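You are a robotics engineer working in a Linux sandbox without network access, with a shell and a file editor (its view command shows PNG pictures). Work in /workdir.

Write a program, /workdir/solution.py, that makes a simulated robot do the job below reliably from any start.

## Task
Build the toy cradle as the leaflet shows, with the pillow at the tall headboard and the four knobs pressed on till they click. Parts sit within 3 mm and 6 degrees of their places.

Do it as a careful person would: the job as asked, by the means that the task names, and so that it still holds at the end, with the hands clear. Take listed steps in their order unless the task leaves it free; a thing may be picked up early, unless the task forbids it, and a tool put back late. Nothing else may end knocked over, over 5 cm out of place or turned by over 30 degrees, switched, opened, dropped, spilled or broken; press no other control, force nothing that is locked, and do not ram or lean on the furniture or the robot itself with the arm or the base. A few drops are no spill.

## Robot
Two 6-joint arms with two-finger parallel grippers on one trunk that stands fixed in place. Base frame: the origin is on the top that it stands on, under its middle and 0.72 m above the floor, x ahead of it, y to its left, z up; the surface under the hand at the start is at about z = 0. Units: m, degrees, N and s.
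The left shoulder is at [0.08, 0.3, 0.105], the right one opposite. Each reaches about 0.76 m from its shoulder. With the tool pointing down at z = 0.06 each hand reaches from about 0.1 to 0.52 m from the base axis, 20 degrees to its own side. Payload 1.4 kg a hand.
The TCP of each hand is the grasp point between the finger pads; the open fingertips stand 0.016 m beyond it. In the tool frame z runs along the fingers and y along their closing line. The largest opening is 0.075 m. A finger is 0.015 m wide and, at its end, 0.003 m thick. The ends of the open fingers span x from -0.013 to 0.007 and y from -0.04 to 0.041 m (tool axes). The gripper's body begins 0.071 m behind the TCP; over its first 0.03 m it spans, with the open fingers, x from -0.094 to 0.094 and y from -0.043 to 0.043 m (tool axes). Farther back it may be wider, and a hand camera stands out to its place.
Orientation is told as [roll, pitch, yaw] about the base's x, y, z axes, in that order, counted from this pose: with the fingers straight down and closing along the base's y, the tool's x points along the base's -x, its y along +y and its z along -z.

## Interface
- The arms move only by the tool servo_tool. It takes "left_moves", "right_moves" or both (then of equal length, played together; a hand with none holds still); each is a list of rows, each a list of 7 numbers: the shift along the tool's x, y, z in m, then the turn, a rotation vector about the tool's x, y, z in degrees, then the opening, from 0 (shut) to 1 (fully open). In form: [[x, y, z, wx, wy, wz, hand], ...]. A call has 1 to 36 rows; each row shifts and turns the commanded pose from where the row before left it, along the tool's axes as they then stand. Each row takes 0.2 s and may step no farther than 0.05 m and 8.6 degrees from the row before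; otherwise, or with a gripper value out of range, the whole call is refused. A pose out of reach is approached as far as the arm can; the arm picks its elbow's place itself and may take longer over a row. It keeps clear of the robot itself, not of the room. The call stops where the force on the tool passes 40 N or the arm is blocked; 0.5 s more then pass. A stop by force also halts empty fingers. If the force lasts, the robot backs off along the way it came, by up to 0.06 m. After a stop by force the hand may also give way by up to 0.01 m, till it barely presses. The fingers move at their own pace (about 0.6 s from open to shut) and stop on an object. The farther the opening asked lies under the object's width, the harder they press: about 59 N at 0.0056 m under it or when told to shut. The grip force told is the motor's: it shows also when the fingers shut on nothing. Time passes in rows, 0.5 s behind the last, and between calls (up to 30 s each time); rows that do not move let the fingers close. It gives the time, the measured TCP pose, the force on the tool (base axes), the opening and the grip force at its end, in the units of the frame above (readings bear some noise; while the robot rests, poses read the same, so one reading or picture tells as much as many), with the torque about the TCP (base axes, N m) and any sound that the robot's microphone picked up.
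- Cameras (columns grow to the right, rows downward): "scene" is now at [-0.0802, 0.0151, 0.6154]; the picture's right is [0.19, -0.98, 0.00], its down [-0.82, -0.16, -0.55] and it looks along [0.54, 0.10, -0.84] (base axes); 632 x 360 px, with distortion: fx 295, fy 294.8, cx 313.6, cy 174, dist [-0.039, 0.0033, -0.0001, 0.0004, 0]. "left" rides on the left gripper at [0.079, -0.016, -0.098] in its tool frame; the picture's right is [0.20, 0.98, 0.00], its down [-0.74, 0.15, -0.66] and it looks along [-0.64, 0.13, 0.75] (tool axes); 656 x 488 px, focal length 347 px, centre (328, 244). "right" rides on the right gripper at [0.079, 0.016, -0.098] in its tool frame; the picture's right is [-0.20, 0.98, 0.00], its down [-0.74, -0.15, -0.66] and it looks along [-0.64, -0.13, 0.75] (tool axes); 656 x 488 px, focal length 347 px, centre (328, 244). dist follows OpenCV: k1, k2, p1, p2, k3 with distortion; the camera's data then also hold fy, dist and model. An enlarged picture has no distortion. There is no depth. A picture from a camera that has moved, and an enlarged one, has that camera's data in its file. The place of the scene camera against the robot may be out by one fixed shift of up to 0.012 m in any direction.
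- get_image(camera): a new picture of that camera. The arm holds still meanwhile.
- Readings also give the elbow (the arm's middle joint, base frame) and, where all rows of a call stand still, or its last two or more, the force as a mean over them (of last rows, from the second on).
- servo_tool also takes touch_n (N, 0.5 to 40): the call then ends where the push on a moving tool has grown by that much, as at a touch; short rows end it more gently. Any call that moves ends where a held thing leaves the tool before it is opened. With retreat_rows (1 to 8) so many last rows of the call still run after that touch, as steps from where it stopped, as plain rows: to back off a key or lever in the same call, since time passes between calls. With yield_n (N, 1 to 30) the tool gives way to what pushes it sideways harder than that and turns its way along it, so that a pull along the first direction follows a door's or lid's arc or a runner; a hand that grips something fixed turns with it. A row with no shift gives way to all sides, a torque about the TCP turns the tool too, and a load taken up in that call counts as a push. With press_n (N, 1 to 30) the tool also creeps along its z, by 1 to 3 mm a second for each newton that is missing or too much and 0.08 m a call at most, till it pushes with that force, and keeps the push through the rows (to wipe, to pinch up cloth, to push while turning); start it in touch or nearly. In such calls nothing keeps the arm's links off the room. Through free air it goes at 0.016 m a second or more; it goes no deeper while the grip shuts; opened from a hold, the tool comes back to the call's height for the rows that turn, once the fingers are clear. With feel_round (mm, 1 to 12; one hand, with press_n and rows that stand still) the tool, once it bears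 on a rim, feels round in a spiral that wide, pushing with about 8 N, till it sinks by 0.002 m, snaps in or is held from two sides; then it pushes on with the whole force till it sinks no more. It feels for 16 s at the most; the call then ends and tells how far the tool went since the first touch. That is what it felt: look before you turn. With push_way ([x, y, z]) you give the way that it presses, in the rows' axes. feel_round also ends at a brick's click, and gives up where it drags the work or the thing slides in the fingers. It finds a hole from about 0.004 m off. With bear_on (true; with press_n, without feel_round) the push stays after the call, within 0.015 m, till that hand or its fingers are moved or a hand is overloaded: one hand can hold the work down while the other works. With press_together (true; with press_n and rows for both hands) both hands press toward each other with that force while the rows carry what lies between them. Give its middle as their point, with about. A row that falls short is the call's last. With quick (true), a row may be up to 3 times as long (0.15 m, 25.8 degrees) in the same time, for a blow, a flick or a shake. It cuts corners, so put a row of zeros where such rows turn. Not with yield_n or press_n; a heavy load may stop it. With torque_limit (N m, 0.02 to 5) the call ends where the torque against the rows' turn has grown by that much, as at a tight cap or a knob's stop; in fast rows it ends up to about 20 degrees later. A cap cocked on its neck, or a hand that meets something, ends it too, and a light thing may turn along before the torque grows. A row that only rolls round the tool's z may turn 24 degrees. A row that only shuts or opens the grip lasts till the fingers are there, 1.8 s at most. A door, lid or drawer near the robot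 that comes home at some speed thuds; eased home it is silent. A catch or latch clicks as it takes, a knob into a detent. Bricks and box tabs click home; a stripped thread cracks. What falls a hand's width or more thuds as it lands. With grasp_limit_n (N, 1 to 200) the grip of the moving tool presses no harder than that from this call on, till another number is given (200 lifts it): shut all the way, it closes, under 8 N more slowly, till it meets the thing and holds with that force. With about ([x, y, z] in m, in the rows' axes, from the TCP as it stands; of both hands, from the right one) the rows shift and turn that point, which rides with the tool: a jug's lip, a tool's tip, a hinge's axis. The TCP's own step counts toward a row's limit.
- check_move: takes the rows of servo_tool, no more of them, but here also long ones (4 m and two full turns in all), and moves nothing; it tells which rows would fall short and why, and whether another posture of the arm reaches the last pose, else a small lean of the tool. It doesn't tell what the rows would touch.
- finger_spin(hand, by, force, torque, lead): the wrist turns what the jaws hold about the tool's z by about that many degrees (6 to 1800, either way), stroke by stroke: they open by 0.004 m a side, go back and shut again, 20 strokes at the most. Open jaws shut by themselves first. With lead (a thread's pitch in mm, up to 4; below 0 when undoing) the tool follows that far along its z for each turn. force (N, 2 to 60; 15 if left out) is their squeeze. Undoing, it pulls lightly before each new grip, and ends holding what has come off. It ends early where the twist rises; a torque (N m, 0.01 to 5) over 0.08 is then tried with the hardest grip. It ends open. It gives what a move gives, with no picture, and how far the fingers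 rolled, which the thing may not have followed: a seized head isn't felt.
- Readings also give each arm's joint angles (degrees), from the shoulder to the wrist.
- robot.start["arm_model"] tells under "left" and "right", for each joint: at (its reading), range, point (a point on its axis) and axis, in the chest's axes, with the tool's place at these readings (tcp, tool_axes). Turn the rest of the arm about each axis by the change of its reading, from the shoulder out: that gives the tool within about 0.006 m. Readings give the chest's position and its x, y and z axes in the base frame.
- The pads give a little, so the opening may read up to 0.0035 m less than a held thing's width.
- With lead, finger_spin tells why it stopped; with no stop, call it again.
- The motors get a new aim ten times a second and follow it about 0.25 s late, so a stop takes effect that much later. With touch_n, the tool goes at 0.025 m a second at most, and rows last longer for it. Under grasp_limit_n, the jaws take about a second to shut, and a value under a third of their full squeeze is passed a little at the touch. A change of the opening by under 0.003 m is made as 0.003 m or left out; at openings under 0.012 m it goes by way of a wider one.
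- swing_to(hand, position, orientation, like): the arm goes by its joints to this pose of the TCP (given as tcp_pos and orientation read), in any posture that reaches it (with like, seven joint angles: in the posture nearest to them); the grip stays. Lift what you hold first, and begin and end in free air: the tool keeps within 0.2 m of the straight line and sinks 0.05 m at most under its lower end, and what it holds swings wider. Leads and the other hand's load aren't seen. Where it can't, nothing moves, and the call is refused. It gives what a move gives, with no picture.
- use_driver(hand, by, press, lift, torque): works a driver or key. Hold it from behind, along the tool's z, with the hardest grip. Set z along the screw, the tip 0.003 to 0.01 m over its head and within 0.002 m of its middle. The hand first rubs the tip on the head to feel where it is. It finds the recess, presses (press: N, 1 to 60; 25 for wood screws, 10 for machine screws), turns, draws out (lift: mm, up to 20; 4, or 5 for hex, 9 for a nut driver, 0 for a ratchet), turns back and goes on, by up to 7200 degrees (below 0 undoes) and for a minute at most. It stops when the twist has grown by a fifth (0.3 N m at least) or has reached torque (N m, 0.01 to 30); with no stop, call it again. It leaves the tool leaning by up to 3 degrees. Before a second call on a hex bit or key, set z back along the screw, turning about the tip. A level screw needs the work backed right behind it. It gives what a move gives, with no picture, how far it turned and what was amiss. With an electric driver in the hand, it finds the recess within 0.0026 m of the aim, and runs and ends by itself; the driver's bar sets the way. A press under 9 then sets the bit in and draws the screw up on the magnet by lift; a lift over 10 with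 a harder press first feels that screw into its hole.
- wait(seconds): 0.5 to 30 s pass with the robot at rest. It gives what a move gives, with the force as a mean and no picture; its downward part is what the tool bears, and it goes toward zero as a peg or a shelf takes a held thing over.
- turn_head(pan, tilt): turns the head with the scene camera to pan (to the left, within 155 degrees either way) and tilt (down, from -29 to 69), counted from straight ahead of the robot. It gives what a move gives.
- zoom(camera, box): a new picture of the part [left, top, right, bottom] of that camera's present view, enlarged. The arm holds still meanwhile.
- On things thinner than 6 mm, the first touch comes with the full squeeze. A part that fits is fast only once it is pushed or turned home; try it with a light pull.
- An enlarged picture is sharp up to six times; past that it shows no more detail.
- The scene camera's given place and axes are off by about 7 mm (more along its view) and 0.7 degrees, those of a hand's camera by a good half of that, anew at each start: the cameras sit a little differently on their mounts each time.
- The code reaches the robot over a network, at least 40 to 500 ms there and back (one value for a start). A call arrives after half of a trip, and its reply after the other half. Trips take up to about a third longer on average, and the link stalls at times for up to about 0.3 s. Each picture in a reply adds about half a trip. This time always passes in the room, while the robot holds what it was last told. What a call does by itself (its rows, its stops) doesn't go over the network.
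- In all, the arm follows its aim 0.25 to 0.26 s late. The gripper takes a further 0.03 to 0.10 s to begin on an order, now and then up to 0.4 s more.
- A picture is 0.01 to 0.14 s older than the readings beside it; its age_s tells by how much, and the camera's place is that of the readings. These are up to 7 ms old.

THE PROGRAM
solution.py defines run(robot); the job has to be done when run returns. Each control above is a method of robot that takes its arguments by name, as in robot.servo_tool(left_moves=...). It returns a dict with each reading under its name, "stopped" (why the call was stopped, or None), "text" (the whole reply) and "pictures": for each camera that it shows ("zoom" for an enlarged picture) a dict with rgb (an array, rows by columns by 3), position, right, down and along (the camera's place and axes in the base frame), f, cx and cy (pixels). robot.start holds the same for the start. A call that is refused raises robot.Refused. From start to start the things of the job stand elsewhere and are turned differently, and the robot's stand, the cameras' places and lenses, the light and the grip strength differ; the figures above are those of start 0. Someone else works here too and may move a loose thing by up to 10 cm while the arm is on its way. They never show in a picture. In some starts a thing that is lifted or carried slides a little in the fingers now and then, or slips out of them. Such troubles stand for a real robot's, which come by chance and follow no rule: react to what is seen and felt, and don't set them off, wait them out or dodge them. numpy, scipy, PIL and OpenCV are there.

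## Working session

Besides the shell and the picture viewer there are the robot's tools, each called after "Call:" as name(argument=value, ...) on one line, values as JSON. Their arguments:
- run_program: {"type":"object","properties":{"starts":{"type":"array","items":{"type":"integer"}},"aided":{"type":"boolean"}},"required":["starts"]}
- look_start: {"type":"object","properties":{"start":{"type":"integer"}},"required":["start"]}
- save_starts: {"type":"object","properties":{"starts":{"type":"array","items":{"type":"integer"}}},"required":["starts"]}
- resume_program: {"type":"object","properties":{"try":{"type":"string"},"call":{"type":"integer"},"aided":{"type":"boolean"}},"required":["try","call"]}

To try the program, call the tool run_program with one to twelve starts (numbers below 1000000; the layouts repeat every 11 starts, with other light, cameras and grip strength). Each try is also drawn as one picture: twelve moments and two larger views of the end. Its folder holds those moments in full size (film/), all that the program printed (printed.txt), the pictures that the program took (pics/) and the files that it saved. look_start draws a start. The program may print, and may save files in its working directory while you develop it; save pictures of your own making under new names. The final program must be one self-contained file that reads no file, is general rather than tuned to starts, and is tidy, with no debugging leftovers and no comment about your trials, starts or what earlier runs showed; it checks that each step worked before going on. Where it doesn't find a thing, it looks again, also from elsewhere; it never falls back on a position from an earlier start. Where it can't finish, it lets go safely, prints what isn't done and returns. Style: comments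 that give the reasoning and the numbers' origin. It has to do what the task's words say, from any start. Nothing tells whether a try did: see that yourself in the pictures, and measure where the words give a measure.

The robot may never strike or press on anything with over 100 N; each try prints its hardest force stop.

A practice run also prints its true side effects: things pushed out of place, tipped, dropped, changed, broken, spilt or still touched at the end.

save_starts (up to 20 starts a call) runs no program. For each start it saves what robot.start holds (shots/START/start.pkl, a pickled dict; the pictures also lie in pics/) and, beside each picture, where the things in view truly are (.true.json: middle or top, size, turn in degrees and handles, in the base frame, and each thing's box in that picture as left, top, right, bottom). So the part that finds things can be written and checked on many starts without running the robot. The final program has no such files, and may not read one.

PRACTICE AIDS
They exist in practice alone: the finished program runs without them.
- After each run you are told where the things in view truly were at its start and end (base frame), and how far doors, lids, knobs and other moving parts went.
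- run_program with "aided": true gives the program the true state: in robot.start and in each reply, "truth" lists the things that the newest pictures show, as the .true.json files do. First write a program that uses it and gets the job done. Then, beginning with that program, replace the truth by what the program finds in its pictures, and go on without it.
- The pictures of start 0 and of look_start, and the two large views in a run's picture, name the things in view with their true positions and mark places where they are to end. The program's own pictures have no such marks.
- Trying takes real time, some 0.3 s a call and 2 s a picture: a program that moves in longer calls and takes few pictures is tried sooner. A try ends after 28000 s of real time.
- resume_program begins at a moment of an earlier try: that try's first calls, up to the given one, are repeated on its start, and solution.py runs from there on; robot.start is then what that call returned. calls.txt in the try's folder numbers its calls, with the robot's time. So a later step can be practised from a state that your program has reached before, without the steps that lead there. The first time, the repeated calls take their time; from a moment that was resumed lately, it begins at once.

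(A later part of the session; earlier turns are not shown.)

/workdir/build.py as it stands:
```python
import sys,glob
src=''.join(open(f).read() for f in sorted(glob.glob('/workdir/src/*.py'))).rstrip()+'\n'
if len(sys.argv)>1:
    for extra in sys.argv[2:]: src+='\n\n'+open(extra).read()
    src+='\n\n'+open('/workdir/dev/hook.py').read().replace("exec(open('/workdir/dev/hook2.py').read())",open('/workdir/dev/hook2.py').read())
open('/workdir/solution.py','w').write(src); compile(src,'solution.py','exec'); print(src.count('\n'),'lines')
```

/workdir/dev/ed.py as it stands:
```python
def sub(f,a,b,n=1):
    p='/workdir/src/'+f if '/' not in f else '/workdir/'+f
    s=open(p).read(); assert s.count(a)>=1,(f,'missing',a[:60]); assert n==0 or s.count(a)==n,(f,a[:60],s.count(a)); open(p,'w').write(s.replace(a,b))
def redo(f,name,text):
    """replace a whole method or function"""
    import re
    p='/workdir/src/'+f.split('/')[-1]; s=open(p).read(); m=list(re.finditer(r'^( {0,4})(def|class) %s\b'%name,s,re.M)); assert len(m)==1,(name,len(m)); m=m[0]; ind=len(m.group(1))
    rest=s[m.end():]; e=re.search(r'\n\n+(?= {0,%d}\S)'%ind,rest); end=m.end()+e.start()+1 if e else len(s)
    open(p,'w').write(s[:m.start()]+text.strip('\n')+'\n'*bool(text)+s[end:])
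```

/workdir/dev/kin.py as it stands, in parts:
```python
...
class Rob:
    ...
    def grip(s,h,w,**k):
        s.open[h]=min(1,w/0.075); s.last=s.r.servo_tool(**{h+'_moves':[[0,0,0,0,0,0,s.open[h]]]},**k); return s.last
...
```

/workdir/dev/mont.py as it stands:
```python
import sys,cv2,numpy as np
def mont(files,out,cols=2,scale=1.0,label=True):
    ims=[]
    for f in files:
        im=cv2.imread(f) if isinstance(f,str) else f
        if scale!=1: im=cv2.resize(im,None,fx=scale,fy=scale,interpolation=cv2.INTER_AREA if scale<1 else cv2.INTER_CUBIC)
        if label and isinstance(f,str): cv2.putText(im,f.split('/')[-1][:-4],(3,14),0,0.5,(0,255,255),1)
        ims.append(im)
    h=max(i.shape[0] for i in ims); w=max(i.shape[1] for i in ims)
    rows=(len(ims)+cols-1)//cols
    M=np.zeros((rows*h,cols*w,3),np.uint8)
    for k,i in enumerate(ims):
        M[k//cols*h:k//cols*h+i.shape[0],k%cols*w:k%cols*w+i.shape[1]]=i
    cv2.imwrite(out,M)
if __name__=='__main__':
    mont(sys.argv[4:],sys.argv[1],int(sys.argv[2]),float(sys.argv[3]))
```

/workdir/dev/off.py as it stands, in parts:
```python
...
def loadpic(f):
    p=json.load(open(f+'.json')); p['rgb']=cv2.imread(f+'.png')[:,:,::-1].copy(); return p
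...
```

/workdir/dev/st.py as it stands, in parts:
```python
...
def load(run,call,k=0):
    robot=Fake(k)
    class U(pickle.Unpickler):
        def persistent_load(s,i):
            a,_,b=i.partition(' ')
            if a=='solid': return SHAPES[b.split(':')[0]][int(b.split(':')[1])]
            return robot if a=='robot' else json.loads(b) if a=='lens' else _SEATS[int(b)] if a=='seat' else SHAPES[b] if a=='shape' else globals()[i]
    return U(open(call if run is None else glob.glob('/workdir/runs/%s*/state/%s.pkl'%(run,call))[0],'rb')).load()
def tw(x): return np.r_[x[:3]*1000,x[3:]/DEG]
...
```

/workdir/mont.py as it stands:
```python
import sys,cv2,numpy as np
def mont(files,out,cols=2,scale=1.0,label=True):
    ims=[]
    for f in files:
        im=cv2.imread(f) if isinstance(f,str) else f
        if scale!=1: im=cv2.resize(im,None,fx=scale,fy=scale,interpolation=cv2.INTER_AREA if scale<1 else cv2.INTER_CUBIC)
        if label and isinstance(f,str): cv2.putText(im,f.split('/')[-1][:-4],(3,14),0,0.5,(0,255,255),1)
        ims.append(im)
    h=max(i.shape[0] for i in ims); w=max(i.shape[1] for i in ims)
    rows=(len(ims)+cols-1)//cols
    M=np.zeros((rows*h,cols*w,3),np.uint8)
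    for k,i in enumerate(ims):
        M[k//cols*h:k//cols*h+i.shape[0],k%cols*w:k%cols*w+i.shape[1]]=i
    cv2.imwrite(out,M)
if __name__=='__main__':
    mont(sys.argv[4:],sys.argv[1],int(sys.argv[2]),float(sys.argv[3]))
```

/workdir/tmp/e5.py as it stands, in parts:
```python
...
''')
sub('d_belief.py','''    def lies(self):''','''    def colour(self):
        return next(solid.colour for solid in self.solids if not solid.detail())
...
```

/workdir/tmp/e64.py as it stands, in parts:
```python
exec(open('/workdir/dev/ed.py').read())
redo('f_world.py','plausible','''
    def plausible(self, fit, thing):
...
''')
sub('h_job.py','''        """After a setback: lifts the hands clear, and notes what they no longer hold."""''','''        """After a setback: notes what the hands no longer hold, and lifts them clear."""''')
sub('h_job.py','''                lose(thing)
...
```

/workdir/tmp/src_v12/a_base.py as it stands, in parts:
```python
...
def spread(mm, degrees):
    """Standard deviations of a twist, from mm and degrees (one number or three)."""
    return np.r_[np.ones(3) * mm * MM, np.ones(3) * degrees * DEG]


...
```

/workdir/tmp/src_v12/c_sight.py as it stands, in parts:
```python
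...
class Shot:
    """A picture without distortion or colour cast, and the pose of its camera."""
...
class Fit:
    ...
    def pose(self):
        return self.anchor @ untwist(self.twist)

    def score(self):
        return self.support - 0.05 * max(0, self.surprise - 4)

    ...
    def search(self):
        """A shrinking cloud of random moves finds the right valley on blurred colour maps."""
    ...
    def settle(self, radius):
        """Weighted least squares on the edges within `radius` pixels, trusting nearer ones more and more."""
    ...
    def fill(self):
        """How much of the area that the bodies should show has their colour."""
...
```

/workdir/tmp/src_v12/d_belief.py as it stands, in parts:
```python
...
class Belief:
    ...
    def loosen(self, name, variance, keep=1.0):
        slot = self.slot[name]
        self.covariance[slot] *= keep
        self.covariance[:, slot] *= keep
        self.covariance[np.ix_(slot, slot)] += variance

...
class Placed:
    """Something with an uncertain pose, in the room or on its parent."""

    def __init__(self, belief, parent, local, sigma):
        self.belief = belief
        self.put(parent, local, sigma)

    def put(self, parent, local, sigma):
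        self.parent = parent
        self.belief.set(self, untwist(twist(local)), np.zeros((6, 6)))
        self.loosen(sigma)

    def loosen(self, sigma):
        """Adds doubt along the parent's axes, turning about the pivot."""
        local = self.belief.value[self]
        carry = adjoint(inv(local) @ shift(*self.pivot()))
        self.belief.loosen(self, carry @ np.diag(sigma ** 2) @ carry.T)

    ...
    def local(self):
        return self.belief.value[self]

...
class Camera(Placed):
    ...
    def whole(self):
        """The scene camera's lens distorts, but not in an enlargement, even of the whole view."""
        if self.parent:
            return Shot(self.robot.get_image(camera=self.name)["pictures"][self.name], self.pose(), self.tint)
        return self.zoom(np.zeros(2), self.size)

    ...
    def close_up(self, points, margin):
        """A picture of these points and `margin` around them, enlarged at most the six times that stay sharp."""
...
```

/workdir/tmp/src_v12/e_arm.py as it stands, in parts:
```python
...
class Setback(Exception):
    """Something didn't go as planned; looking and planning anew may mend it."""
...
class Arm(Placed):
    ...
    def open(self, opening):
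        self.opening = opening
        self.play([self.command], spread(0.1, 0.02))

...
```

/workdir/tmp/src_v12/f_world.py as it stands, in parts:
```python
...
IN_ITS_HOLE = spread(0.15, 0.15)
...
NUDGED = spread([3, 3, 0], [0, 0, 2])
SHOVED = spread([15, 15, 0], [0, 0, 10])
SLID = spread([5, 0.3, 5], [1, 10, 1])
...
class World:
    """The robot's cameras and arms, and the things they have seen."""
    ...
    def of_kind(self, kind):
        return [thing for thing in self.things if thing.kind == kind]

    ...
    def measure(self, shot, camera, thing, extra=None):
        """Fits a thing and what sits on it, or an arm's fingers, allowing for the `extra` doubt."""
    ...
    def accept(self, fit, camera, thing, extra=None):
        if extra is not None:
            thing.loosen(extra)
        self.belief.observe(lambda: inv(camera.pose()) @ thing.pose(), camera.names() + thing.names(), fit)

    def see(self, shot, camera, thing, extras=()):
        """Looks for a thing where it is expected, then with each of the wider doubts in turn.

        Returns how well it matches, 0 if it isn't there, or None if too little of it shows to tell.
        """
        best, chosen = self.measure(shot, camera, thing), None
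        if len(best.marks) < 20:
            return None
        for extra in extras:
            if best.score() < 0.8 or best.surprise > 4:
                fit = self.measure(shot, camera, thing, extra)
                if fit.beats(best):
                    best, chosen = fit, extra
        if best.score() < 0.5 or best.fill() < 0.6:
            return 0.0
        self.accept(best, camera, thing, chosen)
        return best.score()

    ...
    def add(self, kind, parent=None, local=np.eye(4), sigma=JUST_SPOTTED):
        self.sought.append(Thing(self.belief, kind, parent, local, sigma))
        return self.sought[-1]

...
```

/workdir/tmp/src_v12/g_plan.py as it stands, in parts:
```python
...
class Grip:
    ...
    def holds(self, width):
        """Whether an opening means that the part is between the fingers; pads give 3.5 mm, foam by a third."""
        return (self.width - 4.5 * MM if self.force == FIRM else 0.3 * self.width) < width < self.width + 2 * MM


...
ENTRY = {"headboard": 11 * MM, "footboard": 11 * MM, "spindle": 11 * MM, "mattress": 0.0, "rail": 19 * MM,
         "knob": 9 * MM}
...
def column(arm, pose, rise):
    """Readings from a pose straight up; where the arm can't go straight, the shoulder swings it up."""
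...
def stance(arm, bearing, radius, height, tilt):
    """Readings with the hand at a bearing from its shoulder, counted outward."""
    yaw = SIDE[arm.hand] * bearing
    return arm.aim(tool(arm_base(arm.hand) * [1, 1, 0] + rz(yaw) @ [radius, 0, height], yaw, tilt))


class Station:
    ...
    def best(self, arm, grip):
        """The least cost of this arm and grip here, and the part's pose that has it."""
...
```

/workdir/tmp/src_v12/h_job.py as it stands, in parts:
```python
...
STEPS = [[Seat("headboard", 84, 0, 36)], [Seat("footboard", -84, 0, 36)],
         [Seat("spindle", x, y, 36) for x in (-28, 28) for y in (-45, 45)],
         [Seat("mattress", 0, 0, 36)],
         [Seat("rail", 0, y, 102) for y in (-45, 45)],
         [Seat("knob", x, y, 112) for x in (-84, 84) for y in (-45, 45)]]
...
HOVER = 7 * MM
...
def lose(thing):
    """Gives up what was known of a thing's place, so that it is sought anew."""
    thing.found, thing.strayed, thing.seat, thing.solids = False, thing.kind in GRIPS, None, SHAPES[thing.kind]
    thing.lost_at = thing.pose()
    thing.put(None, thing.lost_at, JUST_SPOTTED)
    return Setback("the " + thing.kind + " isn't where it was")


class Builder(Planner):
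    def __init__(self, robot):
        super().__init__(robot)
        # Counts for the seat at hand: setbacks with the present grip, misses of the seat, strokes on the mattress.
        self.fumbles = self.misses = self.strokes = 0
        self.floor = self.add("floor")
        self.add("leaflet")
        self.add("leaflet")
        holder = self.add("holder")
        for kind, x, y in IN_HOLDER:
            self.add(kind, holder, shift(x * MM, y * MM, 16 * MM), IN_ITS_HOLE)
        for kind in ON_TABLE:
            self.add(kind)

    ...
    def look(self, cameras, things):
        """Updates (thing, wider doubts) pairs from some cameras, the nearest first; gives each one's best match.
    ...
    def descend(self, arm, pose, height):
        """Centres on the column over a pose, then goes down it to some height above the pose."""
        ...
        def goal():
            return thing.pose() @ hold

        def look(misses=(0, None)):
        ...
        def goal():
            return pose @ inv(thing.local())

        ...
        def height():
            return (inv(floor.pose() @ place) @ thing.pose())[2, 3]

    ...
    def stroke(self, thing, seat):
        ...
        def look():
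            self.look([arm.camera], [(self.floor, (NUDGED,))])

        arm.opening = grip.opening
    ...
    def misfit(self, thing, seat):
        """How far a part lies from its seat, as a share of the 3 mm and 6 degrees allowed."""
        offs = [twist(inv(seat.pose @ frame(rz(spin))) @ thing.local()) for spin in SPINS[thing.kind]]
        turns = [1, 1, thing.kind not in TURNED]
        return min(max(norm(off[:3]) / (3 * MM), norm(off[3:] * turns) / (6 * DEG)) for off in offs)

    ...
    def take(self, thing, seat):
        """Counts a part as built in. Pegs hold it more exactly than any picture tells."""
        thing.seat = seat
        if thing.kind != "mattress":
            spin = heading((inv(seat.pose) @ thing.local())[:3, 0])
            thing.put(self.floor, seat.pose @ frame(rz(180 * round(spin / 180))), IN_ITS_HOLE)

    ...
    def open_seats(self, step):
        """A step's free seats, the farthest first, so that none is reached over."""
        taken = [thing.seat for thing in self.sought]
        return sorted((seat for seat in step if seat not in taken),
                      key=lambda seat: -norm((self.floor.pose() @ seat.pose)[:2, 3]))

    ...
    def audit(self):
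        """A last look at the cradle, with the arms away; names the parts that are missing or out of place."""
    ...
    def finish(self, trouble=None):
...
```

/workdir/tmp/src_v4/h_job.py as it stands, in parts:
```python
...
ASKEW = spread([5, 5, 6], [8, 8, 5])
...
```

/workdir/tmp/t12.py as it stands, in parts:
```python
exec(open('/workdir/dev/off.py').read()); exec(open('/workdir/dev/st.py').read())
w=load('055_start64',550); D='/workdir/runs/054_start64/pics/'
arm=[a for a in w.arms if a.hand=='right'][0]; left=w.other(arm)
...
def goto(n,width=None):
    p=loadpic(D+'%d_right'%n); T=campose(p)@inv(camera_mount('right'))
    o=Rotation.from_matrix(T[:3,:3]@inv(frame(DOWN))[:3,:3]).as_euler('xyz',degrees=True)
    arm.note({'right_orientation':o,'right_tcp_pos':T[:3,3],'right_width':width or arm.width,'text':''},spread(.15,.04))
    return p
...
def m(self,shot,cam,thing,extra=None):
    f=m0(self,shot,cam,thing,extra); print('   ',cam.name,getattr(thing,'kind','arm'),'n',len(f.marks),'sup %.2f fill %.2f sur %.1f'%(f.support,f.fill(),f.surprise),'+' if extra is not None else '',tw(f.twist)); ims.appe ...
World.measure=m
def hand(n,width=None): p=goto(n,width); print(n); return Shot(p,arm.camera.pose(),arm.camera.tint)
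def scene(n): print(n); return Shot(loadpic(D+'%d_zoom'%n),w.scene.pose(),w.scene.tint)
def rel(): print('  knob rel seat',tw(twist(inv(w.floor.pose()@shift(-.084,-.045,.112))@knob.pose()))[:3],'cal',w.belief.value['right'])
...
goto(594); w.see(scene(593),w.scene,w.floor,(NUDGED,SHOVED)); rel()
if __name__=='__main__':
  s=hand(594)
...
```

```bash
cd /workdir; cat > tmp/t15.py <<'E'
import re,glob,collections,numpy as np
S=collections.defaultdict(list)
for f in sorted(glob.glob('/workdir/runs/0[345]*_start*/log.txt')):
    t=open(f).read()
    if 'AUDIT' not in t: continue
    for l in t.split('AUDIT')[-1].split('\n'):
        m=re.search(r'scene sees (\w+) n=(\d+) sup ([\d.]+) fill ([\d.]+) sur ([\d.]+)',l)
        if m: S[m.group(1)].append((int(m.group(2)),float(m.group(3)),float(m.group(4)),float(m.group(5)),f.split('/')[-2]))
for k,v in S.items():
    a=np.array([x[:4] for x in v]); ok=a[a[:,0]>=20]
    print(k,len(a),'n<20:',(a[:,0]<20).sum(),'n',np.percentile(a[:,0],[0,10,50]),'sup',np.percentile(ok[:,1],[0,5,10,50]) if len(ok) else '','fill',np.percentile(ok[:,2],[0,5,50]) if len(ok) else '')
print(sorted(S['knob'],key=lambda x:x[1])[:12]); print(sorted(S['rail'],key=lambda x:x[1])[:8])
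E
python3 tmp/t15.py
cat > tmp/t16.py <<'E'
exec(open('/workdir/dev/off.py').read()); exec(open('/workdir/dev/st.py').read())
w=load('055_start64',694); D='/workdir/runs/054_start64/pics/'
for a in w.arms: a.joints=stance(a,100,.38,.2,20)
seat=w.open_seats(STEPS[-1])[0]; k=[t for t in w.of_kind('knob') if not t.seat][0]; k.put(w.floor,seat.pose,IN_ITS_HOLE); w.take(k,seat)
ims=[]
m0=World.measure
def m(self,shot,cam,thing,extra=None):
    f=m0(self,shot,cam,thing,extra); print('   ',cam.name,getattr(thing,'kind','arm'),thing.local()[:2,3]*1000,'n',len(f.marks),'sup %.2f fill %.2f sur %.1f'%(f.support,f.fill(),f.surprise),'+' if extra is not None else '',tw(f.twist)); ims.append(f); return f
World.measure=m
w.close_up=lambda *a: Shot(loadpic(D+'1389_zoom'),w.scene.pose(),w.scene.tint)
if __name__=='__main__': print(w.audit())
E
python3 tmp/t16.py
```

```text
floor 28 n<20: 0 n [248.  252.7 336.5] sup [0.84  0.86  0.867 0.92 ] fill [0.94 0.94 0.96]
headboard 28 n<20: 0 n [67.  75.4 92.5] sup [0.72  0.84  0.854 0.95 ] fill [0.84  0.871 0.935]
footboard 28 n<20: 1 n [15.  25.  54.5] sup [0.82  0.863 0.9   0.96 ] fill [0.88  0.896 0.92 ]
spindle 110 n<20: 62 n [ 0.   5.9 19. ] sup [0.71  0.767 0.797 0.9  ] fill [0.8  0.9  0.98]
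mattress 25 n<20: 0 n [54.  58.4 71. ] sup [0.81  0.852 0.872 0.95 ] fill [0.83  0.842 0.96 ]
rail 49 n<20: 0 n [40. 50. 86.] sup [0.73  0.804 0.866 0.97 ] fill [0.97 0.97 0.99]
knob 90 n<20: 1 n [19. 23. 27.] sup [0.78 0.83 0.85 0.92] fill [0.99 1.   1.  ]
[(27, 0.78, 1.0, 0.4, '030_start27'), (27, 0.78, 1.0, 0.6, '055_start64'), (30, 0.8, 1.0, 0.3, '043_start49'), (28, 0.82, 1.0, 0.5, '030_start25'), (30, 0.83, 1.0, 0.3, '045_start32'), (23, 0.83, 1.0, 0.6, '051_start54'), (25, 0.84, 1.0, 0.3, '035_start26'), (26, 0.85, 1.0, 0.2, '030_start26'), (26, 0.85, 1.0, 0.3, '033_start26'), (26, 0.85, 1.0, 0.4, '035_start26'), (29, 0.86, 1.0, 0.5, '043_start44'), (29, 0.86, 1.0, 0.4, '050_start32')]
[(91, 0.73, 0.98, 1.2, '045_start32'), (82, 0.78, 0.99, 1.8, '045_start35'), (89, 0.78, 0.98, 0.5, '050_start32'), (75, 0.84, 0.97, 1.9, '055_start64'), (91, 0.85, 0.97, 2.6, '051_start54'), (98, 0.87, 0.99, 1.6, '030_start25'), (97, 0.87, 0.98, 1.6, '045_start36'), (68, 0.88, 0.98, 1.9, '030_start22')]
    scene floor [327.38  83.31] n 325 sup 0.73 fill 0.94 sur 1.2  [-0.35  1.26  0.02 -0.02  0.01  0.19]
    scene floor [327.38  83.31] n 325 sup 0.72 fill 0.94 sur 1.2 + [-0.34  1.27  0.02 -0.02  0.01  0.19]
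    scene floor [327.38  83.31] n 325 sup 0.74 fill 0.94 sur 1.1 + [-0.35  1.27  0.02 -0.02  0.01  0.19]
    scene headboard [84.  0.] n 92 sup 0.93 fill 0.94 sur 2.4  [ 0.59  0.63  0.51  1.59 -1.23  0.09]
    scene footboard [-84.   0.] n 54 sup 0.94 fill 0.92 sur 1.2  [ 0.23 -0.05  0.18  0.82 -0.82  0.16]
    scene spindle [-28. -45.] n 25 sup 0.88 fill 0.96 sur 0.8  [ 0.26  0.39  0.28 -0.21 -0.01 -0.03]
    scene spindle [28. 45.] n 16 sup 0.81 fill 0.98 sur 0.4  [-0.24  0.07 -0.13  0.23  0.07 -0.  ]
    scene spindle [-28.  45.] n 16 sup 0.62 fill 0.97 sur 0.3  [-0.16 -0.05 -0.11  0.22  0.04 -0.  ]
    scene spindle [ 28. -45.] n 18 sup 1.00 fill 0.94 sur 1.7  [ 0.44  0.17 -0.34 -1.25  0.96 -0.01]
    scene mattress [-1.24 -0.03] n 62 sup 1.00 fill 0.97 sur 2.5  [ 1.22 -0.17 -0.87  0.15 -1.44 -0.17]
    scene rail [  0. -45.] n 87 sup 0.94 fill 0.98 sur 4.5  [-2.16  0.03  1.82  0.05  2.23  0.21]
    scene rail [ 0. 45.] n 77 sup 0.83 fill 0.91 sur 2.1  [ 0.38  0.54 -0.54 -1.72  0.05  0.13]
    scene knob [ 84. -45.] n 27 sup 0.81 fill 1.00 sur 1.0  [-0.18  0.62 -0.1  -0.49 -0.2   0.02]
    scene knob [-84.  45.] n 27 sup 0.89 fill 1.00 sur 1.4  [ 0.35  0.8  -0.43 -0.41 -0.02  0.01]
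    scene knob [-84. -45.] n 19 sup 0.26 fill 0.01 sur 0.5  [ 0.26 -0.18 -0.17  0.15  0.15 -0.  ]
    scene knob [84. 45.] n 29 sup 0.79 fill 1.00 sur 2.1  [ 0.68  1.2  -0.63 -0.56  0.03  0.03]
[]
```

```bash
cd /workdir; cat > tmp/e65.py <<'E'
exec(open('/workdir/dev/ed.py').read())
sub('d_belief.py','''    """Something with an uncertain pose, in the room or on its parent."""

''','''    """Something with an uncertain pose, in the room or on its parent."""

    # So many marks of its outline must show before a picture tells anything about it.
    least_marks = 20

''')
sub('f_world.py','''        if len(best.marks) < 20:
            return None
''','''        if len(best.marks) < thing.least_marks:
            return None
''')
sub('h_job.py','''        self.floor = self.add("floor")
''','''        self.floor = self.add("floor")
        # One peg gives some 20 marks, and could as well be matched to a drawing in the leaflet behind it.
        self.floor.least_marks = 50
''')
redo('h_job.py','look','''    def look(self, cameras, things, matches=None):
        """Updates (thing, wider doubts) pairs from some cameras, the nearest first; gives each one's best match.

        Once a thing has matched well, here or in earlier `matches`, a poorer view is no reason to doubt its place.
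        """
        matches = list(matches or [None] * len(things))
        for camera in cameras:
            shot = camera.whole() if camera.parent else self.close_up(camera, *[thing for thing, _ in things])
            for k, (thing, doubts) in enumerate(things):
                match = self.see(shot, camera, thing, doubts if (matches[k] or 0) < 0.85 else ())
                matches[k] = matches[k] if match is None else max(match, matches[k] or 0)
        return matches

    def calibrate(self, arm, landmark):
        """Finds a thing whose place is known in a hand's picture; as far as the two disagree, the arm is to blame."""
        shot = arm.camera.whole()
        for blame in (0, 0.5, 1):
            self.belief.loosen(arm.hand, blame * arm.CALIBRATION)
            fit = self.measure(shot, arm.camera, landmark)
            if len(fit.marks) < landmark.least_marks:
                if blame:
                    break
            elif fit.score() > 0.8 and fit.surprise < 3:
                self.accept(fit, arm.camera, landmark)
                return True
        return False
''')
E
cat dev/ed.py; grep -n "def look" src/h_job.py
```

```text
def sub(f,a,b,n=1):
    p='/workdir/src/'+f if '/' not in f else '/workdir/'+f
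    s=open(p).read(); assert s.count(a)>=1,(f,'missing',a[:60]); assert n==0 or s.count(a)==n,(f,a[:60],s.count(a)); open(p,'w').write(s.replace(a,b))
def redo(f,name,text):
    """replace a whole method or function"""
    import re
    p='/workdir/src/'+f.split('/')[-1]; s=open(p).read(); m=list(re.finditer(r'^( {0,4})(def|class) %s\b'%name,s,re.M)); assert len(m)==1,(name,len(m)); m=m[0]; ind=len(m.group(1))
    rest=s[m.end():]; e=re.search(r'\n\n+(?= {0,%d}\S)'%ind,rest); end=m.end()+e.start()+1 if e else len(s)
    open(p,'w').write(s[:m.start()]+text.strip('\n')+'\n'*bool(text)+s[end:])
80:    def look(self, cameras, things):
207:        def look(misses=(0, None)):
287:        def look():
321:        def look():
432:        def look():
```

```bash
cd /workdir; python3 - <<'E'
s=open('tmp/e65.py').read()
s=s.replace("redo('h_job.py','look','''","sub('h_job.py',open('/workdir/src/h_job.py').read().split('    def look(self, cameras, things):')[1].split('\\n    def overview')[0].join(['    def look(self, cameras, things):','']),'''")
s+='''
sub('h_job.py',"""            shot = arm.camera.whole()
            for blame in (0, 0.5, 1):
                self.belief.loosen(arm.hand, blame * arm.CALIBRATION)
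                fit = self.measure(shot, arm.camera, landmark)
                if len(fit.marks) < 20 and blame:
                    break
                if fit.score() > 0.8 and fit.surprise < 3 and len(fit.marks) >= 20:
                    return self.accept(fit, arm.camera, landmark)
""","""            self.calibrate(arm, landmark)
""")
sub('h_job.py',"""        def look():
            if not thing.grip.holds(arm.width):
                raise lose(thing)
            floor_seen, part_seen = self.look([arm.camera, self.scene],
                                              [(floor, (NUDGED, SHOVED)), (thing, (SLID, 2.5 * SLID))])
""","""        def look(aiming=True):
            if not thing.grip.holds(arm.width):
                raise lose(thing)
            pairs = [(floor, (NUDGED, SHOVED)), (thing, (SLID, 2.5 * SLID))]
            near = self.look([arm.camera], pairs)
            floor_seen, part_seen = self.look([self.scene], pairs, near)
""")
sub('h_job.py',"""                raise Setback("the " + kind + " has slid in the fingers")

        look()
""","""                raise Setback("the " + kind + " has slid in the fingers")
            # Only the hand's own camera tells where the hand is; a chance match explains half of an outline at most.
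            aligned = (near[0] or 0) > 0.65 or self.calibrate(arm, floor)
            if aiming and not aligned:
                raise Setback("the cradle isn't seen from the hand")
            return aligned

        if not look(aiming=False):
            # From high up the cradle may lie at the picture's edge.
            self.descend(arm, goal(), (height() - ENTRY[kind] + HOVER) / 2)
            look(aiming=False)
""")
sub('h_job.py',"""            arm.settle(column(arm, goal(), height())[-1])
            look()
""","""            arm.settle(column(arm, goal(), height())[-1])
            look(aiming=False)
""")
redo('h_job.py','audit',\'\'\'    def audit(self):
        """A last close look at each part, with the arms away; names those that are missing or out of place."""
        faults = [seat.kind + " not fitted" for step in STEPS for seat in self.open_seats(step)]
        built = [thing for thing in self.things if thing.seat]
        if built:
            self.look([self.scene], [(self.floor, (NUDGED, SHOVED))])
        for thing in built:
            thing.loosen(spread(0.7, 1))
            seen = self.look([self.scene], [(thing, (ASKEW,) if thing.kind == "rail" else ())])[0]
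            # Other parts may be hidden, but the knobs are on top.
            if seen == 0 or not seen and thing.kind == "knob" or self.misfit(thing, thing.seat) > 1:
                faults.append(thing.kind + " seems out of place")
        return faults
\'\'\')
'''
open('tmp/e65.py','w').write(s)
E
python3 tmp/e65.py && diff <(cat tmp/src_v12/h_job.py) src/h_job.py; grep -n "^ENTRY" -A2 src/*.py; python3 tmp/t16.py | tail -9
```

```text
56a57,58
>         # One peg gives some 20 marks, and could as well be matched to a drawing in the leaflet behind it.
>         self.floor.least_marks = 50
80c82
<     def look(self, cameras, things):
---
>     def look(self, cameras, things, matches=None):
83c85
<         Once a thing has matched well, a poorer view is no reason to doubt its place.
---
>         Once a thing has matched well, here or in earlier `matches`, a poorer view is no reason to doubt its place.
85c87
<         matches = [None] * len(things)
---
>         matches = list(matches or [None] * len(things))
92a95,108
>     def calibrate(self, arm, landmark):
>         """Finds a thing whose place is known in a hand's picture; as far as the two disagree, the arm is to blame."""
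>         shot = arm.camera.whole()
>         for blame in (0, 0.5, 1):
>             self.belief.loosen(arm.hand, blame * arm.CALIBRATION)
>             fit = self.measure(shot, arm.camera, landmark)
>             if len(fit.marks) < landmark.least_marks:
>                 if blame:
>                     break
>             elif fit.score() > 0.8 and fit.surprise < 3:
>                 self.accept(fit, arm.camera, landmark)
>                 return True
>         return False
> 
187,194c203
<             shot = arm.camera.whole()
<             for blame in (0, 0.5, 1):
<                 self.belief.loosen(arm.hand, blame * arm.CALIBRATION)
<                 fit = self.measure(shot, arm.camera, landmark)
<                 if len(fit.marks) < 20 and blame:
<                     break
<                 if fit.score() > 0.8 and fit.surprise < 3 and len(fit.marks) >= 20:
<                     return self.accept(fit, arm.camera, landmark)
---
>             self.calibrate(arm, landmark)
321c330
<         def look():
---
>         def look(aiming=True):
324,325c333,335
<             floor_seen, part_seen = self.look([arm.camera, self.scene],
<                                               [(floor, (NUDGED, SHOVED)), (thing, (SLID, 2.5 * SLID))])
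---
>             pairs = [(floor, (NUDGED, SHOVED)), (thing, (SLID, 2.5 * SLID))]
>             near = self.look([arm.camera], pairs)
>             floor_seen, part_seen = self.look([self.scene], pairs, near)
333,334c343,352
< 
<         look()
---
>             # Only the hand's own camera tells where the hand is; a chance match explains half of an outline at most.
>             aligned = (near[0] or 0) > 0.65 or self.calibrate(arm, floor)
>             if aiming and not aligned:
>                 raise Setback("the cradle isn't seen from the hand")
>             return aligned
> 
>         if not look(aiming=False):
>             # From high up the cradle may lie at the picture's edge.
>             self.descend(arm, goal(), (height() - ENTRY[kind] + HOVER) / 2)
>             look(aiming=False)
339c357
<             look()
---
>             look(aiming=False)
632c650
<         """A last look at the cradle, with the arms away; names the parts that are missing or out of place."""
---
>         """A last close look at each part, with the arms away; names those that are missing or out of place."""
636,641c654,660
<             shot = self.close_up(self.scene, self.floor)
<             self.see(shot, self.scene, self.floor, (NUDGED, SHOVED))
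<             for thing in built:
<                 thing.loosen(spread(0.7, 1))
<                 if self.see(shot, self.scene, thing) == 0 or self.misfit(thing, thing.seat) > 1:
<                     faults.append(thing.kind + " seems out of place")
---
>             self.look([self.scene], [(self.floor, (NUDGED, SHOVED))])
>         for thing in built:
>             thing.loosen(spread(0.7, 1))
>             seen = self.look([self.scene], [(thing, (ASKEW,) if thing.kind == "rail" else ())])[0]
>             # Other parts may be hidden, but the knobs are on top.
>             if seen == 0 or not seen and thing.kind == "knob" or self.misfit(thing, thing.seat) > 1:
>                 faults.append(thing.kind + " seems out of place")
src/g_plan.py:57:ENTRY = {"headboard": 11 * MM, "footboard": 11 * MM, "spindle": 11 * MM, "mattress": 0.0, "rail": 19 * MM,
src/g_plan.py-58-         "knob": 9 * MM}
src/g_plan.py-59-# The other toy's parts are not modelled; they are all lower than this.
    scene mattress [-1.24 -0.03] n 62 sup 1.00 fill 0.97 sur 2.5  [ 1.22 -0.17 -0.87  0.15 -1.44 -0.17]
    scene rail [  0. -45.] n 87 sup 0.94 fill 0.98 sur 4.5  [-2.16  0.03  1.82  0.05  2.23  0.21]
    scene rail [  0. -45.] n 85 sup 0.91 fill 0.97 sur 0.6 + [-2.03  0.28  2.47  0.51  2.32  0.24]
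    scene rail [ 0. 45.] n 77 sup 0.83 fill 0.91 sur 2.1  [ 0.38  0.54 -0.54 -1.72  0.05  0.13]
    scene knob [ 84. -45.] n 27 sup 0.81 fill 1.00 sur 1.0  [-0.18  0.62 -0.1  -0.49 -0.2   0.02]
    scene knob [-84.  45.] n 27 sup 0.89 fill 1.00 sur 1.4  [ 0.35  0.8  -0.43 -0.41 -0.02  0.01]
    scene knob [-84. -45.] n 19 sup 0.26 fill 0.01 sur 0.5  [ 0.26 -0.18 -0.17  0.15  0.15 -0.  ]
    scene knob [84. 45.] n 29 sup 0.79 fill 1.00 sur 2.1  [ 0.68  1.2  -0.63 -0.56  0.03  0.03]
['knob seems out of place']
```

```bash
cd /workdir; cat > tmp/e66.py <<'E'
exec(open('/workdir/dev/ed.py').read())
sub('h_job.py','''[(thing, (ASKEW,) if thing.kind == "rail" else ())])[0]
            # Other parts may be hidden, but the knobs are on top.
''','''[(thing, ())])[0]
            # Other parts may be hidden, but the knobs are on top and have to be seen.
''')
E
python3 tmp/e66.py; cat > tmp/t13.py <<'E'
import sys
__name__='x'
exec(open('/workdir/tmp/t12.py').read())
cur=[0]
arm.camera.whole=lambda: hand(cur[0])
w.close_up=lambda *a: scene(cur[0]+1)
if sys.argv[1]=='wrong':
    s=hand(594); w.belief.loosen('right',.5*arm.CALIBRATION); f=w.measure(s,arm.camera,w.floor); w.accept(f,arm.camera,w.floor)
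    s=hand(595); f=w.measure(s,arm.camera,w.floor); w.accept(f,arm.camera,w.floor)
else:
    cur[0]=594; print('cal',w.calibrate(arm,w.floor))
rel()
for n in (595,601,604,607):
    cur[0]=n; goto(n)
    pairs=[(w.floor,(NUDGED,SHOVED)),(knob,(SLID,2.5*SLID))]
    near=w.look([arm.camera],pairs); both=w.look([w.scene],pairs,near)
    print('>>',n,near,both,(near[0] or 0)>.65 or w.calibrate(arm,w.floor)); rel()
E
for m in plain wrong; do echo == $m; python3 tmp/t13.py $m | tail -n +20 | grep -v "knob n\|^[0-9]*$" | cut -c1-150; done
```

```text
== plain
  knob rel seat [ 3.83 -6.15 54.29] cal [ 1.17 -0.19  0.22  0.47  0.25  0.65 -0.06 -0.94 -0.05]
    right floor n 19 sup 0.89 fill 0.96 sur 1.6  [-1.36 -0.22  1.92 -0.05  0.11 -0.  ]
    right floor n 14 sup 0.50 fill 0.83 sur 1.9  [-11.    17.76  -4.58   2.11   0.17  -0.92]
cal False
  knob rel seat [ 3.83 -6.15 54.29] cal [ 1.17 -0.19  0.22  0.47  0.25  0.65 -0.06 -0.94 -0.05]
    right floor n 17 sup 0.53 fill 0.86 sur 1.8  [-9.8  19.52 -2.12  2.26  0.32 -0.55]
    scene floor n 479 sup 0.88 fill 0.97 sur 1.7  [ 0.03 -0.15 -0.03  0.03  0.01 -0.04]
    right floor n 17 sup 0.59 fill 0.86 sur 1.8  [-10.79  19.43  -2.88   2.32   0.45  -0.46]
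    right floor n 15 sup 0.60 fill 0.85 sur 1.4  [-13.58  17.6   -6.19   2.26   0.55  -0.59]
>> 595 [None, 0.9459459459459459] [0.8789144050104384, 0.9459459459459459] False
  knob rel seat [ 2.66 -7.32 56.  ] cal [ 1.17 -0.2   0.24  0.45  0.24  0.65 -0.05 -0.94 -0.05]
    right floor n 104 sup 0.89 fill 0.95 sur 0.6  [-0.23 -1.11  2.32 -0.56  0.24  0.11]
    scene floor n 496 sup 0.85 fill 0.97 sur 1.2  [ 0.01 -0.04 -0.02  0.02  0.   -0.04]
>> 601 [0.8942307692307693, 1.0] [0.8942307692307693, 1.0] True
  knob rel seat [-16.5   10.05   9.78] cal [ 1.18  0.25 -0.04  0.77  0.39  0.68  0.11 -0.95  0.05]
    right floor n 127 sup 0.90 fill 0.93 sur 1.2  [ 0.26  0.25  0.37  0.15 -0.06  0.06]
    scene floor n 488 sup 0.85 fill 0.96 sur 1.6  [-0.05 -0.06  0.01  0.03 -0.   -0.04]
>> 604 [0.8976377952755905, 0.9411764705882353] [0.8976377952755905, 0.9411764705882353] True
  knob rel seat [-14.72   9.42   1.81] cal [ 1.16  0.17  0.13  0.6   0.41  0.71  0.13 -0.95  0.09]
    right floor n 120 sup 0.88 fill 0.95 sur 1.4  [-0.12  0.41  0.13  0.04 -0.09 -0.01]
    scene floor n 488 sup 0.86 fill 0.97 sur 2.0  [ 0.01 -0.08  0.01  0.03 -0.   -0.05]
>> 607 [0.8833333333333333, 0.9117647058823529] [0.8833333333333333, 0.9117647058823529] True
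  knob rel seat [-15.37  11.89   2.61] cal [ 1.19  0.14  0.2   0.53  0.45  0.71  0.11 -0.94  0.1 ]
== wrong
  knob rel seat [ 3.83 -6.15 54.29] cal [ 1.17 -0.19  0.22  0.47  0.25  0.65 -0.06 -0.94 -0.05]
    right floor n 14 sup 0.50 fill 0.83 sur 1.9  [-11.    17.76  -4.58   2.11   0.17  -0.92]
    right floor n 17 sup 0.59 fill 0.85 sur 1.4  [-4.3  -2.36 -3.41 -0.05  0.37  0.07]
  knob rel seat [ 17.22 -17.38  65.59] cal [ 2.6  -0.76 -0.35  0.3  -0.47  2.1  -0.37 -1.06  0.01]
    right floor n 14 sup 0.29 fill 0.85 sur 0.3  [ 0.44 -0.32  0.22 -0.09 -0.1  -0.08]
    scene floor n 472 sup 0.88 fill 0.97 sur 1.6  [ 0.02 -0.16 -0.03  0.02  0.01 -0.02]
    right floor n 17 sup 0.41 fill 0.85 sur 0.4  [-1.05 -0.51 -0.83 -0.    0.1   0.01]
    right floor n 13 sup 0.46 fill 0.85 sur 0.2  [-1.19 -0.03 -0.85  0.11  0.19  0.19]
>> 595 [None, 0.9459459459459459] [0.8834745762711864, 0.9459459459459459] False
  knob rel seat [ 17.01 -17.7   65.55] cal [ 2.6  -0.76 -0.33  0.28 -0.47  2.1  -0.36 -1.06  0.01]
    right floor n 71 sup 0.51 fill 0.84 sur 3.0  [ -7.64 -11.53  -5.87  -1.48   0.91   3.74]
    right floor n 66 sup 0.52 fill 0.84 sur 2.3 + [ -6.91 -11.33  -5.37  -1.35   0.55   3.66]
    right floor n 79 sup 0.44 fill 0.83 sur 1.7 + [ 5.84 -0.51  0.58 -1.77 -0.21 10.66]
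    scene floor n 487 sup 0.85 fill 0.97 sur 1.2  [ 0.02 -0.03 -0.02  0.02  0.   -0.05]
    right floor n 70 sup 0.46 fill 0.85 sur 0.7  [-0.2  -0.02 -0.01 -0.17 -0.04  0.2 ]
    right floor n 69 sup 0.52 fill 0.84 sur 1.4  [-1.07 -0.46 -0.36 -0.61  0.07  0.55]
    right floor n 82 sup 0.49 fill 0.84 sur 0.7  [ 0.81  0.97  0.76 -0.31 -0.25  0.48]
>> 601 [0.5070422535211268, 1.0] [0.8480492813141683, 1.0] False
  knob rel seat [ 0.21 11.41 26.03] cal [ 2.68 -1.65 -0.58  3.57  1.81  5.06 -0.85 -1.09  0.36]
    right floor n 118 sup 0.86 fill 0.93 sur 2.6  [20.49 -5.82 17.92 -1.08 -1.13 -2.69]
    scene floor n 488 sup 0.85 fill 0.96 sur 1.6  [-0.05 -0.05  0.01  0.03 -0.   -0.05]
>> 604 [0.8559322033898306, 0.9411764705882353] [0.8559322033898306, 0.9411764705882353] True
  knob rel seat [-14.78   9.5    1.82] cal [ 1.12  0.16  0.28  0.35  0.41  0.7   0.08 -1.    0.09]
    right floor n 124 sup 0.90 fill 0.95 sur 1.5  [-0.43  0.26 -0.11 -0.04 -0.02  0.01]
    scene floor n 486 sup 0.87 fill 0.97 sur 2.0  [ 0.01 -0.08  0.01  0.03 -0.   -0.05]
>> 607 [0.8951612903225806, 0.9117647058823529] [0.8951612903225806, 0.9117647058823529] True
  knob rel seat [-15.3   11.99   2.66] cal [ 1.15  0.18  0.22  0.41  0.47  0.74  0.2  -1.01  0.09]
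```

```bash
cd /workdir; cat > tmp/e67.py <<'E'
exec(open('/workdir/dev/ed.py').read())
sub('h_job.py','''            self.look([arm.camera], [(self.floor, (NUDGED,))])
''','''            if not self.look([arm.camera], [(self.floor, (NUDGED,))])[0] and not self.calibrate(arm, self.floor):
                raise Setback("the cradle isn't seen from the hand")
''')
E
python3 tmp/e67.py; cat > dev/x_least.py <<'E'
def RESUME(w):
    w.floor.least_marks=110; w.finish()
E
echo "055_start64 550" > dev/resume.txt; python3 build.py dev dev/x_least.py
```

```text
2356 lines
```

Call:
resume_program(try="055_start64", call=550)

```text
start 64: the program ran to its end; ended at 1796 s after 232 calls; force stops 0; side effects: none; picture: runs/056_start64/film.png
truly, at the start (base frame, m): cradle floor middle [0.334, 0.077, 0.018], turned 171.0 degrees; headboard middle [0.305, 0.368, 0.054], turned -86.0 degrees; footboard middle [0.308, 0.318, 0.053], turned -86.0 degrees; spindle middle [0.281, 0.266, 0.048], turned -86.0 degrees; spindle middle [0.341, 0.27, 0.048], turned -86.0 degrees; spindle middle [0.285, 0.22, 0.048], turned -86.0 degrees; spindle middle [0.344, 0.224, 0.048], turned -86.0 degrees; cradle mattress middle [0.602, -0.307, 0.013], turned -98.0 degrees; cradle rail middle [0.203, -0.214, 0.005], turned 72.0 degrees; cradle rail middle [0.368, -0.158, 0.005], turned -90.0 degrees; cradle knob middle [0.422, -0.211, 0.012], turned -32.0 degrees; cradle knob middle [0.513, -0.22, 0.012], turned 172.0 degrees; cradle knob middle [0.331, -0.364, 0.012], turned 137.0 degrees; cradle knob middle [0.399, -0.312, 0.012], turned 42.0 degrees; peg holder middle [0.309, 0.297, 0.008], turned -86.0 degrees; soother middle [0.438, 0.44, 0.015], turned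 -90.0 degrees
truly, at the end (base frame, m): cradle floor middle [0.334, 0.077, 0.018], turned 171.0 degrees; headboard middle [0.251, 0.09, 0.074], turned 171.0 degrees; footboard middle [0.417, 0.064, 0.073], turned 171.0 degrees; spindle middle [0.299, 0.037, 0.068], turned -129.0 degrees; spindle middle [0.369, 0.117, 0.068], turned -114.0 degrees; spindle middle [0.313, 0.126, 0.068], turned -99.0 degrees; spindle middle [0.354, 0.029, 0.068], turned -144.0 degrees; cradle mattress middle [0.333, 0.077, 0.049], turned -9.0 degrees; cradle rail middle [0.34, 0.121, 0.107], turned 171.0 degrees; cradle rail middle [0.327, 0.033, 0.107], turned -9.0 degrees; cradle knob middle [0.424, 0.109, 0.124], turned 7.0 degrees; cradle knob middle [0.244, 0.046, 0.124], turned -136.0 degrees; cradle knob middle [0.258, 0.135, 0.124], turned -141.0 degrees; cradle knob middle [0.409, 0.02, 0.124], turned 78.0 degrees; right doll leg middle [0.27, 0.505, 0.016], turned -90.0 degrees; left doll leg middle [0.346, 0.505, 0.016], turned -90.0 degrees
The cradle is built.
```

```bash
cd /workdir; rm -f dev/resume.txt; grep -n -A26 "FIT knob" runs/056_start64/log.txt | head -32 | cut -c1-140; sed -n '/AUDIT/,$p' runs/056_start64/log.txt | cut -c1-140
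```

```text
20: 572 FIT knob [-84. -45. 112.]
21- 574       #9 scene sees floor n=299 sup 0.87 fill 0.97 sur 1.3 [ 0.16  0.14  0.   -0.01  0.   -0.02]
22- 575       #10 right sees floor n=91 sup 0.97 fill 1.00 sur 1.6 [ 0.09  0.21  2.44 -0.11 -0.12 -0.11]
23- 575       #11 right sees floor n=88 sup 0.97 fill 1.00 sur 0.6 [ 0.66  0.91  3.16 -0.24 -0.12 -0.05]
24- 576       #12 right sees floor n=93 sup 0.97 fill 1.00 sur 0.6 [ 0.77  1.37  3.46 -0.1  -0.01 -0.15]
25- 576       see -> None floor
26- 576       #13 right sees knob n=33 sup 0.88 fill 0.96 sur 0.8 [ 0.18  0.01  0.05  0.01  0.07 -0.03]
27- 577       #14 scene sees floor n=256 sup 0.90 fill 0.96 sur 0.4 [ 0.02  0.01 -0.   -0.    0.   -0.02]
28- 577       #15 scene sees knob n=7 sup 0.00 fill 1.00 sur 0.0 [0. 0. 0. 0. 0. 0.]
29- 577       see -> None knob
30- 578       #16 right sees floor n=87 sup 0.98 fill 1.00 sur 0.5 [ 0.58  0.87  3.1  -0.15 -0.02 -0.17]
31- 578       #17 right sees floor n=93 sup 0.97 fill 1.00 sur 0.5 [ 0.76  1.12  3.39 -0.26 -0.16  0.05]
32- 579     settle err [ 0.04 -0.04  0.61 -0.26  0.1   0.16]
33- 581       #18 right sees floor n=252 sup 0.96 fill 1.00 sur 0.5 [ 0.68 -1.23  3.2  -0.53  0.12 -0.09]
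34- 581       #19 right sees knob n=33 sup 0.91 fill 0.98 sur 0.5 [ 0.12 -0.01  0.    0.02  0.03 -0.03]
35- 582       #20 scene sees floor n=259 sup 0.90 fill 0.97 sur 1.2 [ 0.05  0.1  -0.01 -0.01 -0.   -0.02]
36- 582       #21 scene sees knob n=7 sup 0.00 fill 1.00 sur 0.0 [0. 0. 0. 0. 0. 0.]
37- 582       see -> None knob
38- 583     settle err [-0.   -0.1  -0.04  0.07  0.05 -0.06]
39- 585     settle err [-0.04  0.32 -0.67  0.23  0.09 -0.05]
40- 586       #22 right sees floor n=326 sup 0.94 fill 0.98 sur 0.7 [-0.37 -0.21 -0.42 -0.06 -0.02 -0.06]
41- 586       #23 right sees knob n=33 sup 0.97 fill 0.97 sur 0.2 [ 0.1   0.   -0.02  0.02 -0.03 -0.01]
42- 587       #24 scene sees floor n=262 sup 0.90 fill 0.96 sur 0.8 [ 0.06  0.04 -0.01 -0.    0.    0.  ]
43- 587       #25 scene sees knob n=0 sup 0.00 fill 0.00 sur 0.0 [0. 0. 0. 0. 0. 0.]
44- 587       see -> None knob
45- 588     settle err [ 0.    0.09 -0.39  0.29 -0.05 -0.15]
46- 589       #26 right sees floor n=338 sup 0.93 fill 0.98 sur 2.2 [ 0.57 -0.26 -0.36 -0.03  0.02  0.03]
--
91: 631 FIT knob [-84.  45. 112.]
92- 633       #46 scene sees floor n=313 sup 0.86 fill 0.96 sur 0.2 [ 0.03  0.07 -0.01  0.    0.   -0.05]
93- 634       #47 right sees floor n=332 sup 0.86 fill 0.96 sur 0.8 [-0.54  0.17 -0.93 -0.06 -0.05  0.09]
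94- 635       #48 right sees floor n=335 sup 0.86 fill 0.97 sur 0.4 [ 0.05 -0.04 -0.01 -0.    0.01  0.  ]
 768 AUDIT
 769       #114 scene sees floor n=324 sup 0.92 fill 0.97 sur 0.7 [-0.01 -0.08 -0.01  0.01 -0.   -0.01]
 770       #115 scene sees headboard n=161 sup 0.95 fill 0.94 sur 0.5 [ 0.09  0.23  0.08  0.07 -0.26  0.08]
 770   misfit 0.08 headboard [  -0.09   -0.22    0.08   -0.41   -0.11 -179.92]
 771       #116 scene sees footboard n=107 sup 0.97 fill 0.91 sur 0.6 [ 0.13  0.39  0.05  0.1  -0.11  0.04]
 771   misfit 0.13 footboard [  -0.12   -0.37    0.05   -0.18   -0.16 -179.97]
 772       #117 scene sees spindle n=45 sup 1.00 fill 0.97 sur 0.7 [ 0.03 -0.14 -0.02 -0.42  0.48  0.03]
 772   misfit 0.11 spindle [  -0.03    0.14   -0.02    0.75    0.66 -179.96]
 773       #118 scene sees spindle n=27 sup 1.00 fill 0.98 sur 0.4 [-0.09 -0.1  -0.06  0.06  0.3  -0.01]
 773   misfit 0.05 spindle [  0.09   0.1   -0.06  -0.47   0.09 179.99]
 774       #119 scene sees spindle n=27 sup 0.93 fill 1.00 sur 0.5 [-0.13  0.36 -0.04  0.03  0.11  0.01]
 774   misfit 0.12 spindle [   0.13   -0.34   -0.04    0.17   -0.04 -179.99]
 775       #120 scene sees spindle n=31 sup 0.94 fill 0.97 sur 0.3 [ 0.04 -0.15 -0.    0.01 -0.24  0.  ]
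 775   misfit 0.05 spindle [ 0.04 -0.14 -0.    0.01 -0.24  0.01]
 776       #121 scene sees mattress n=99 sup 0.95 fill 0.97 sur 0.9 [ 0.06  0.01 -0.07  0.12 -0.88  0.08]
 776   misfit 0.46 mattress [ 0.97  0.96 -0.11  0.15 -0.97  0.2 ]
 777       #122 scene sees rail n=119 sup 0.98 fill 0.99 sur 0.2 [ 0.09  0.05 -0.03  0.1   0.01 -0.02]
 777   misfit 0.03 rail [ 0.08  0.05 -0.03  0.1   0.01 -0.02]
 778       #123 scene sees rail n=99 sup 0.97 fill 0.97 sur 0.3 [-0.05 -0.03  0.09  0.12  0.15  0.11]
 778   misfit 0.04 rail [-0.05 -0.03  0.09  0.12  0.15  0.11]
 779       #124 scene sees knob n=50 sup 0.98 fill 1.00 sur 0.8 [-0.13 -0.41  0.26  0.08 -0.34  0.01]
 779   misfit 0.16 knob [-0.12 -0.39  0.26  0.08 -0.34  0.02]
 780       #125 scene sees knob n=45 sup 0.93 fill 1.00 sur 0.5 [-0.2  -0.21  0.24  0.16 -0.04  0.03]
 780   misfit 0.12 knob [-0.19 -0.2   0.23  0.16 -0.04  0.02]
 781       #126 scene sees knob n=45 sup 1.00 fill 1.00 sur 0.7 [-0.04 -0.42  0.2  -0.08 -0.28 -0.03]
 781   misfit 0.15 knob [-0.04 -0.4   0.19 -0.08 -0.28 -0.03]
 782       #127 scene sees knob n=51 sup 0.96 fill 1.00 sur 0.6 [-0.2  -0.23  0.2  -0.02 -0.21  0.08]
 782   misfit 0.12 knob [-0.19 -0.22  0.19 -0.02 -0.21  0.08]
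 782 END clock 1792.8 cpu 11
```

```bash
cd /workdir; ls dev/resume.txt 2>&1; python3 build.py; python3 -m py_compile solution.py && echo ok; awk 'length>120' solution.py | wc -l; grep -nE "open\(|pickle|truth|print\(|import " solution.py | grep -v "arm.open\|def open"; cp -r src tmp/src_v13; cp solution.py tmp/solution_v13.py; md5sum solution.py
```

```text
ls: cannot access 'dev/resume.txt': No such file or directory
2226 lines
ok
0
14:import contextlib
15:import itertools
16:import math
18:import cv2
19:import numpy as np
20:from scipy.spatial import ConvexHull
21:from scipy.spatial.transform import Rotation
2214:            print("Not done: " + ", ".join(faults) + ("; " + trouble if trouble else ""))
2216:            print("The cradle is built.")
db01c33c8bb2bd5a739f73f165b1741c  solution.py
```

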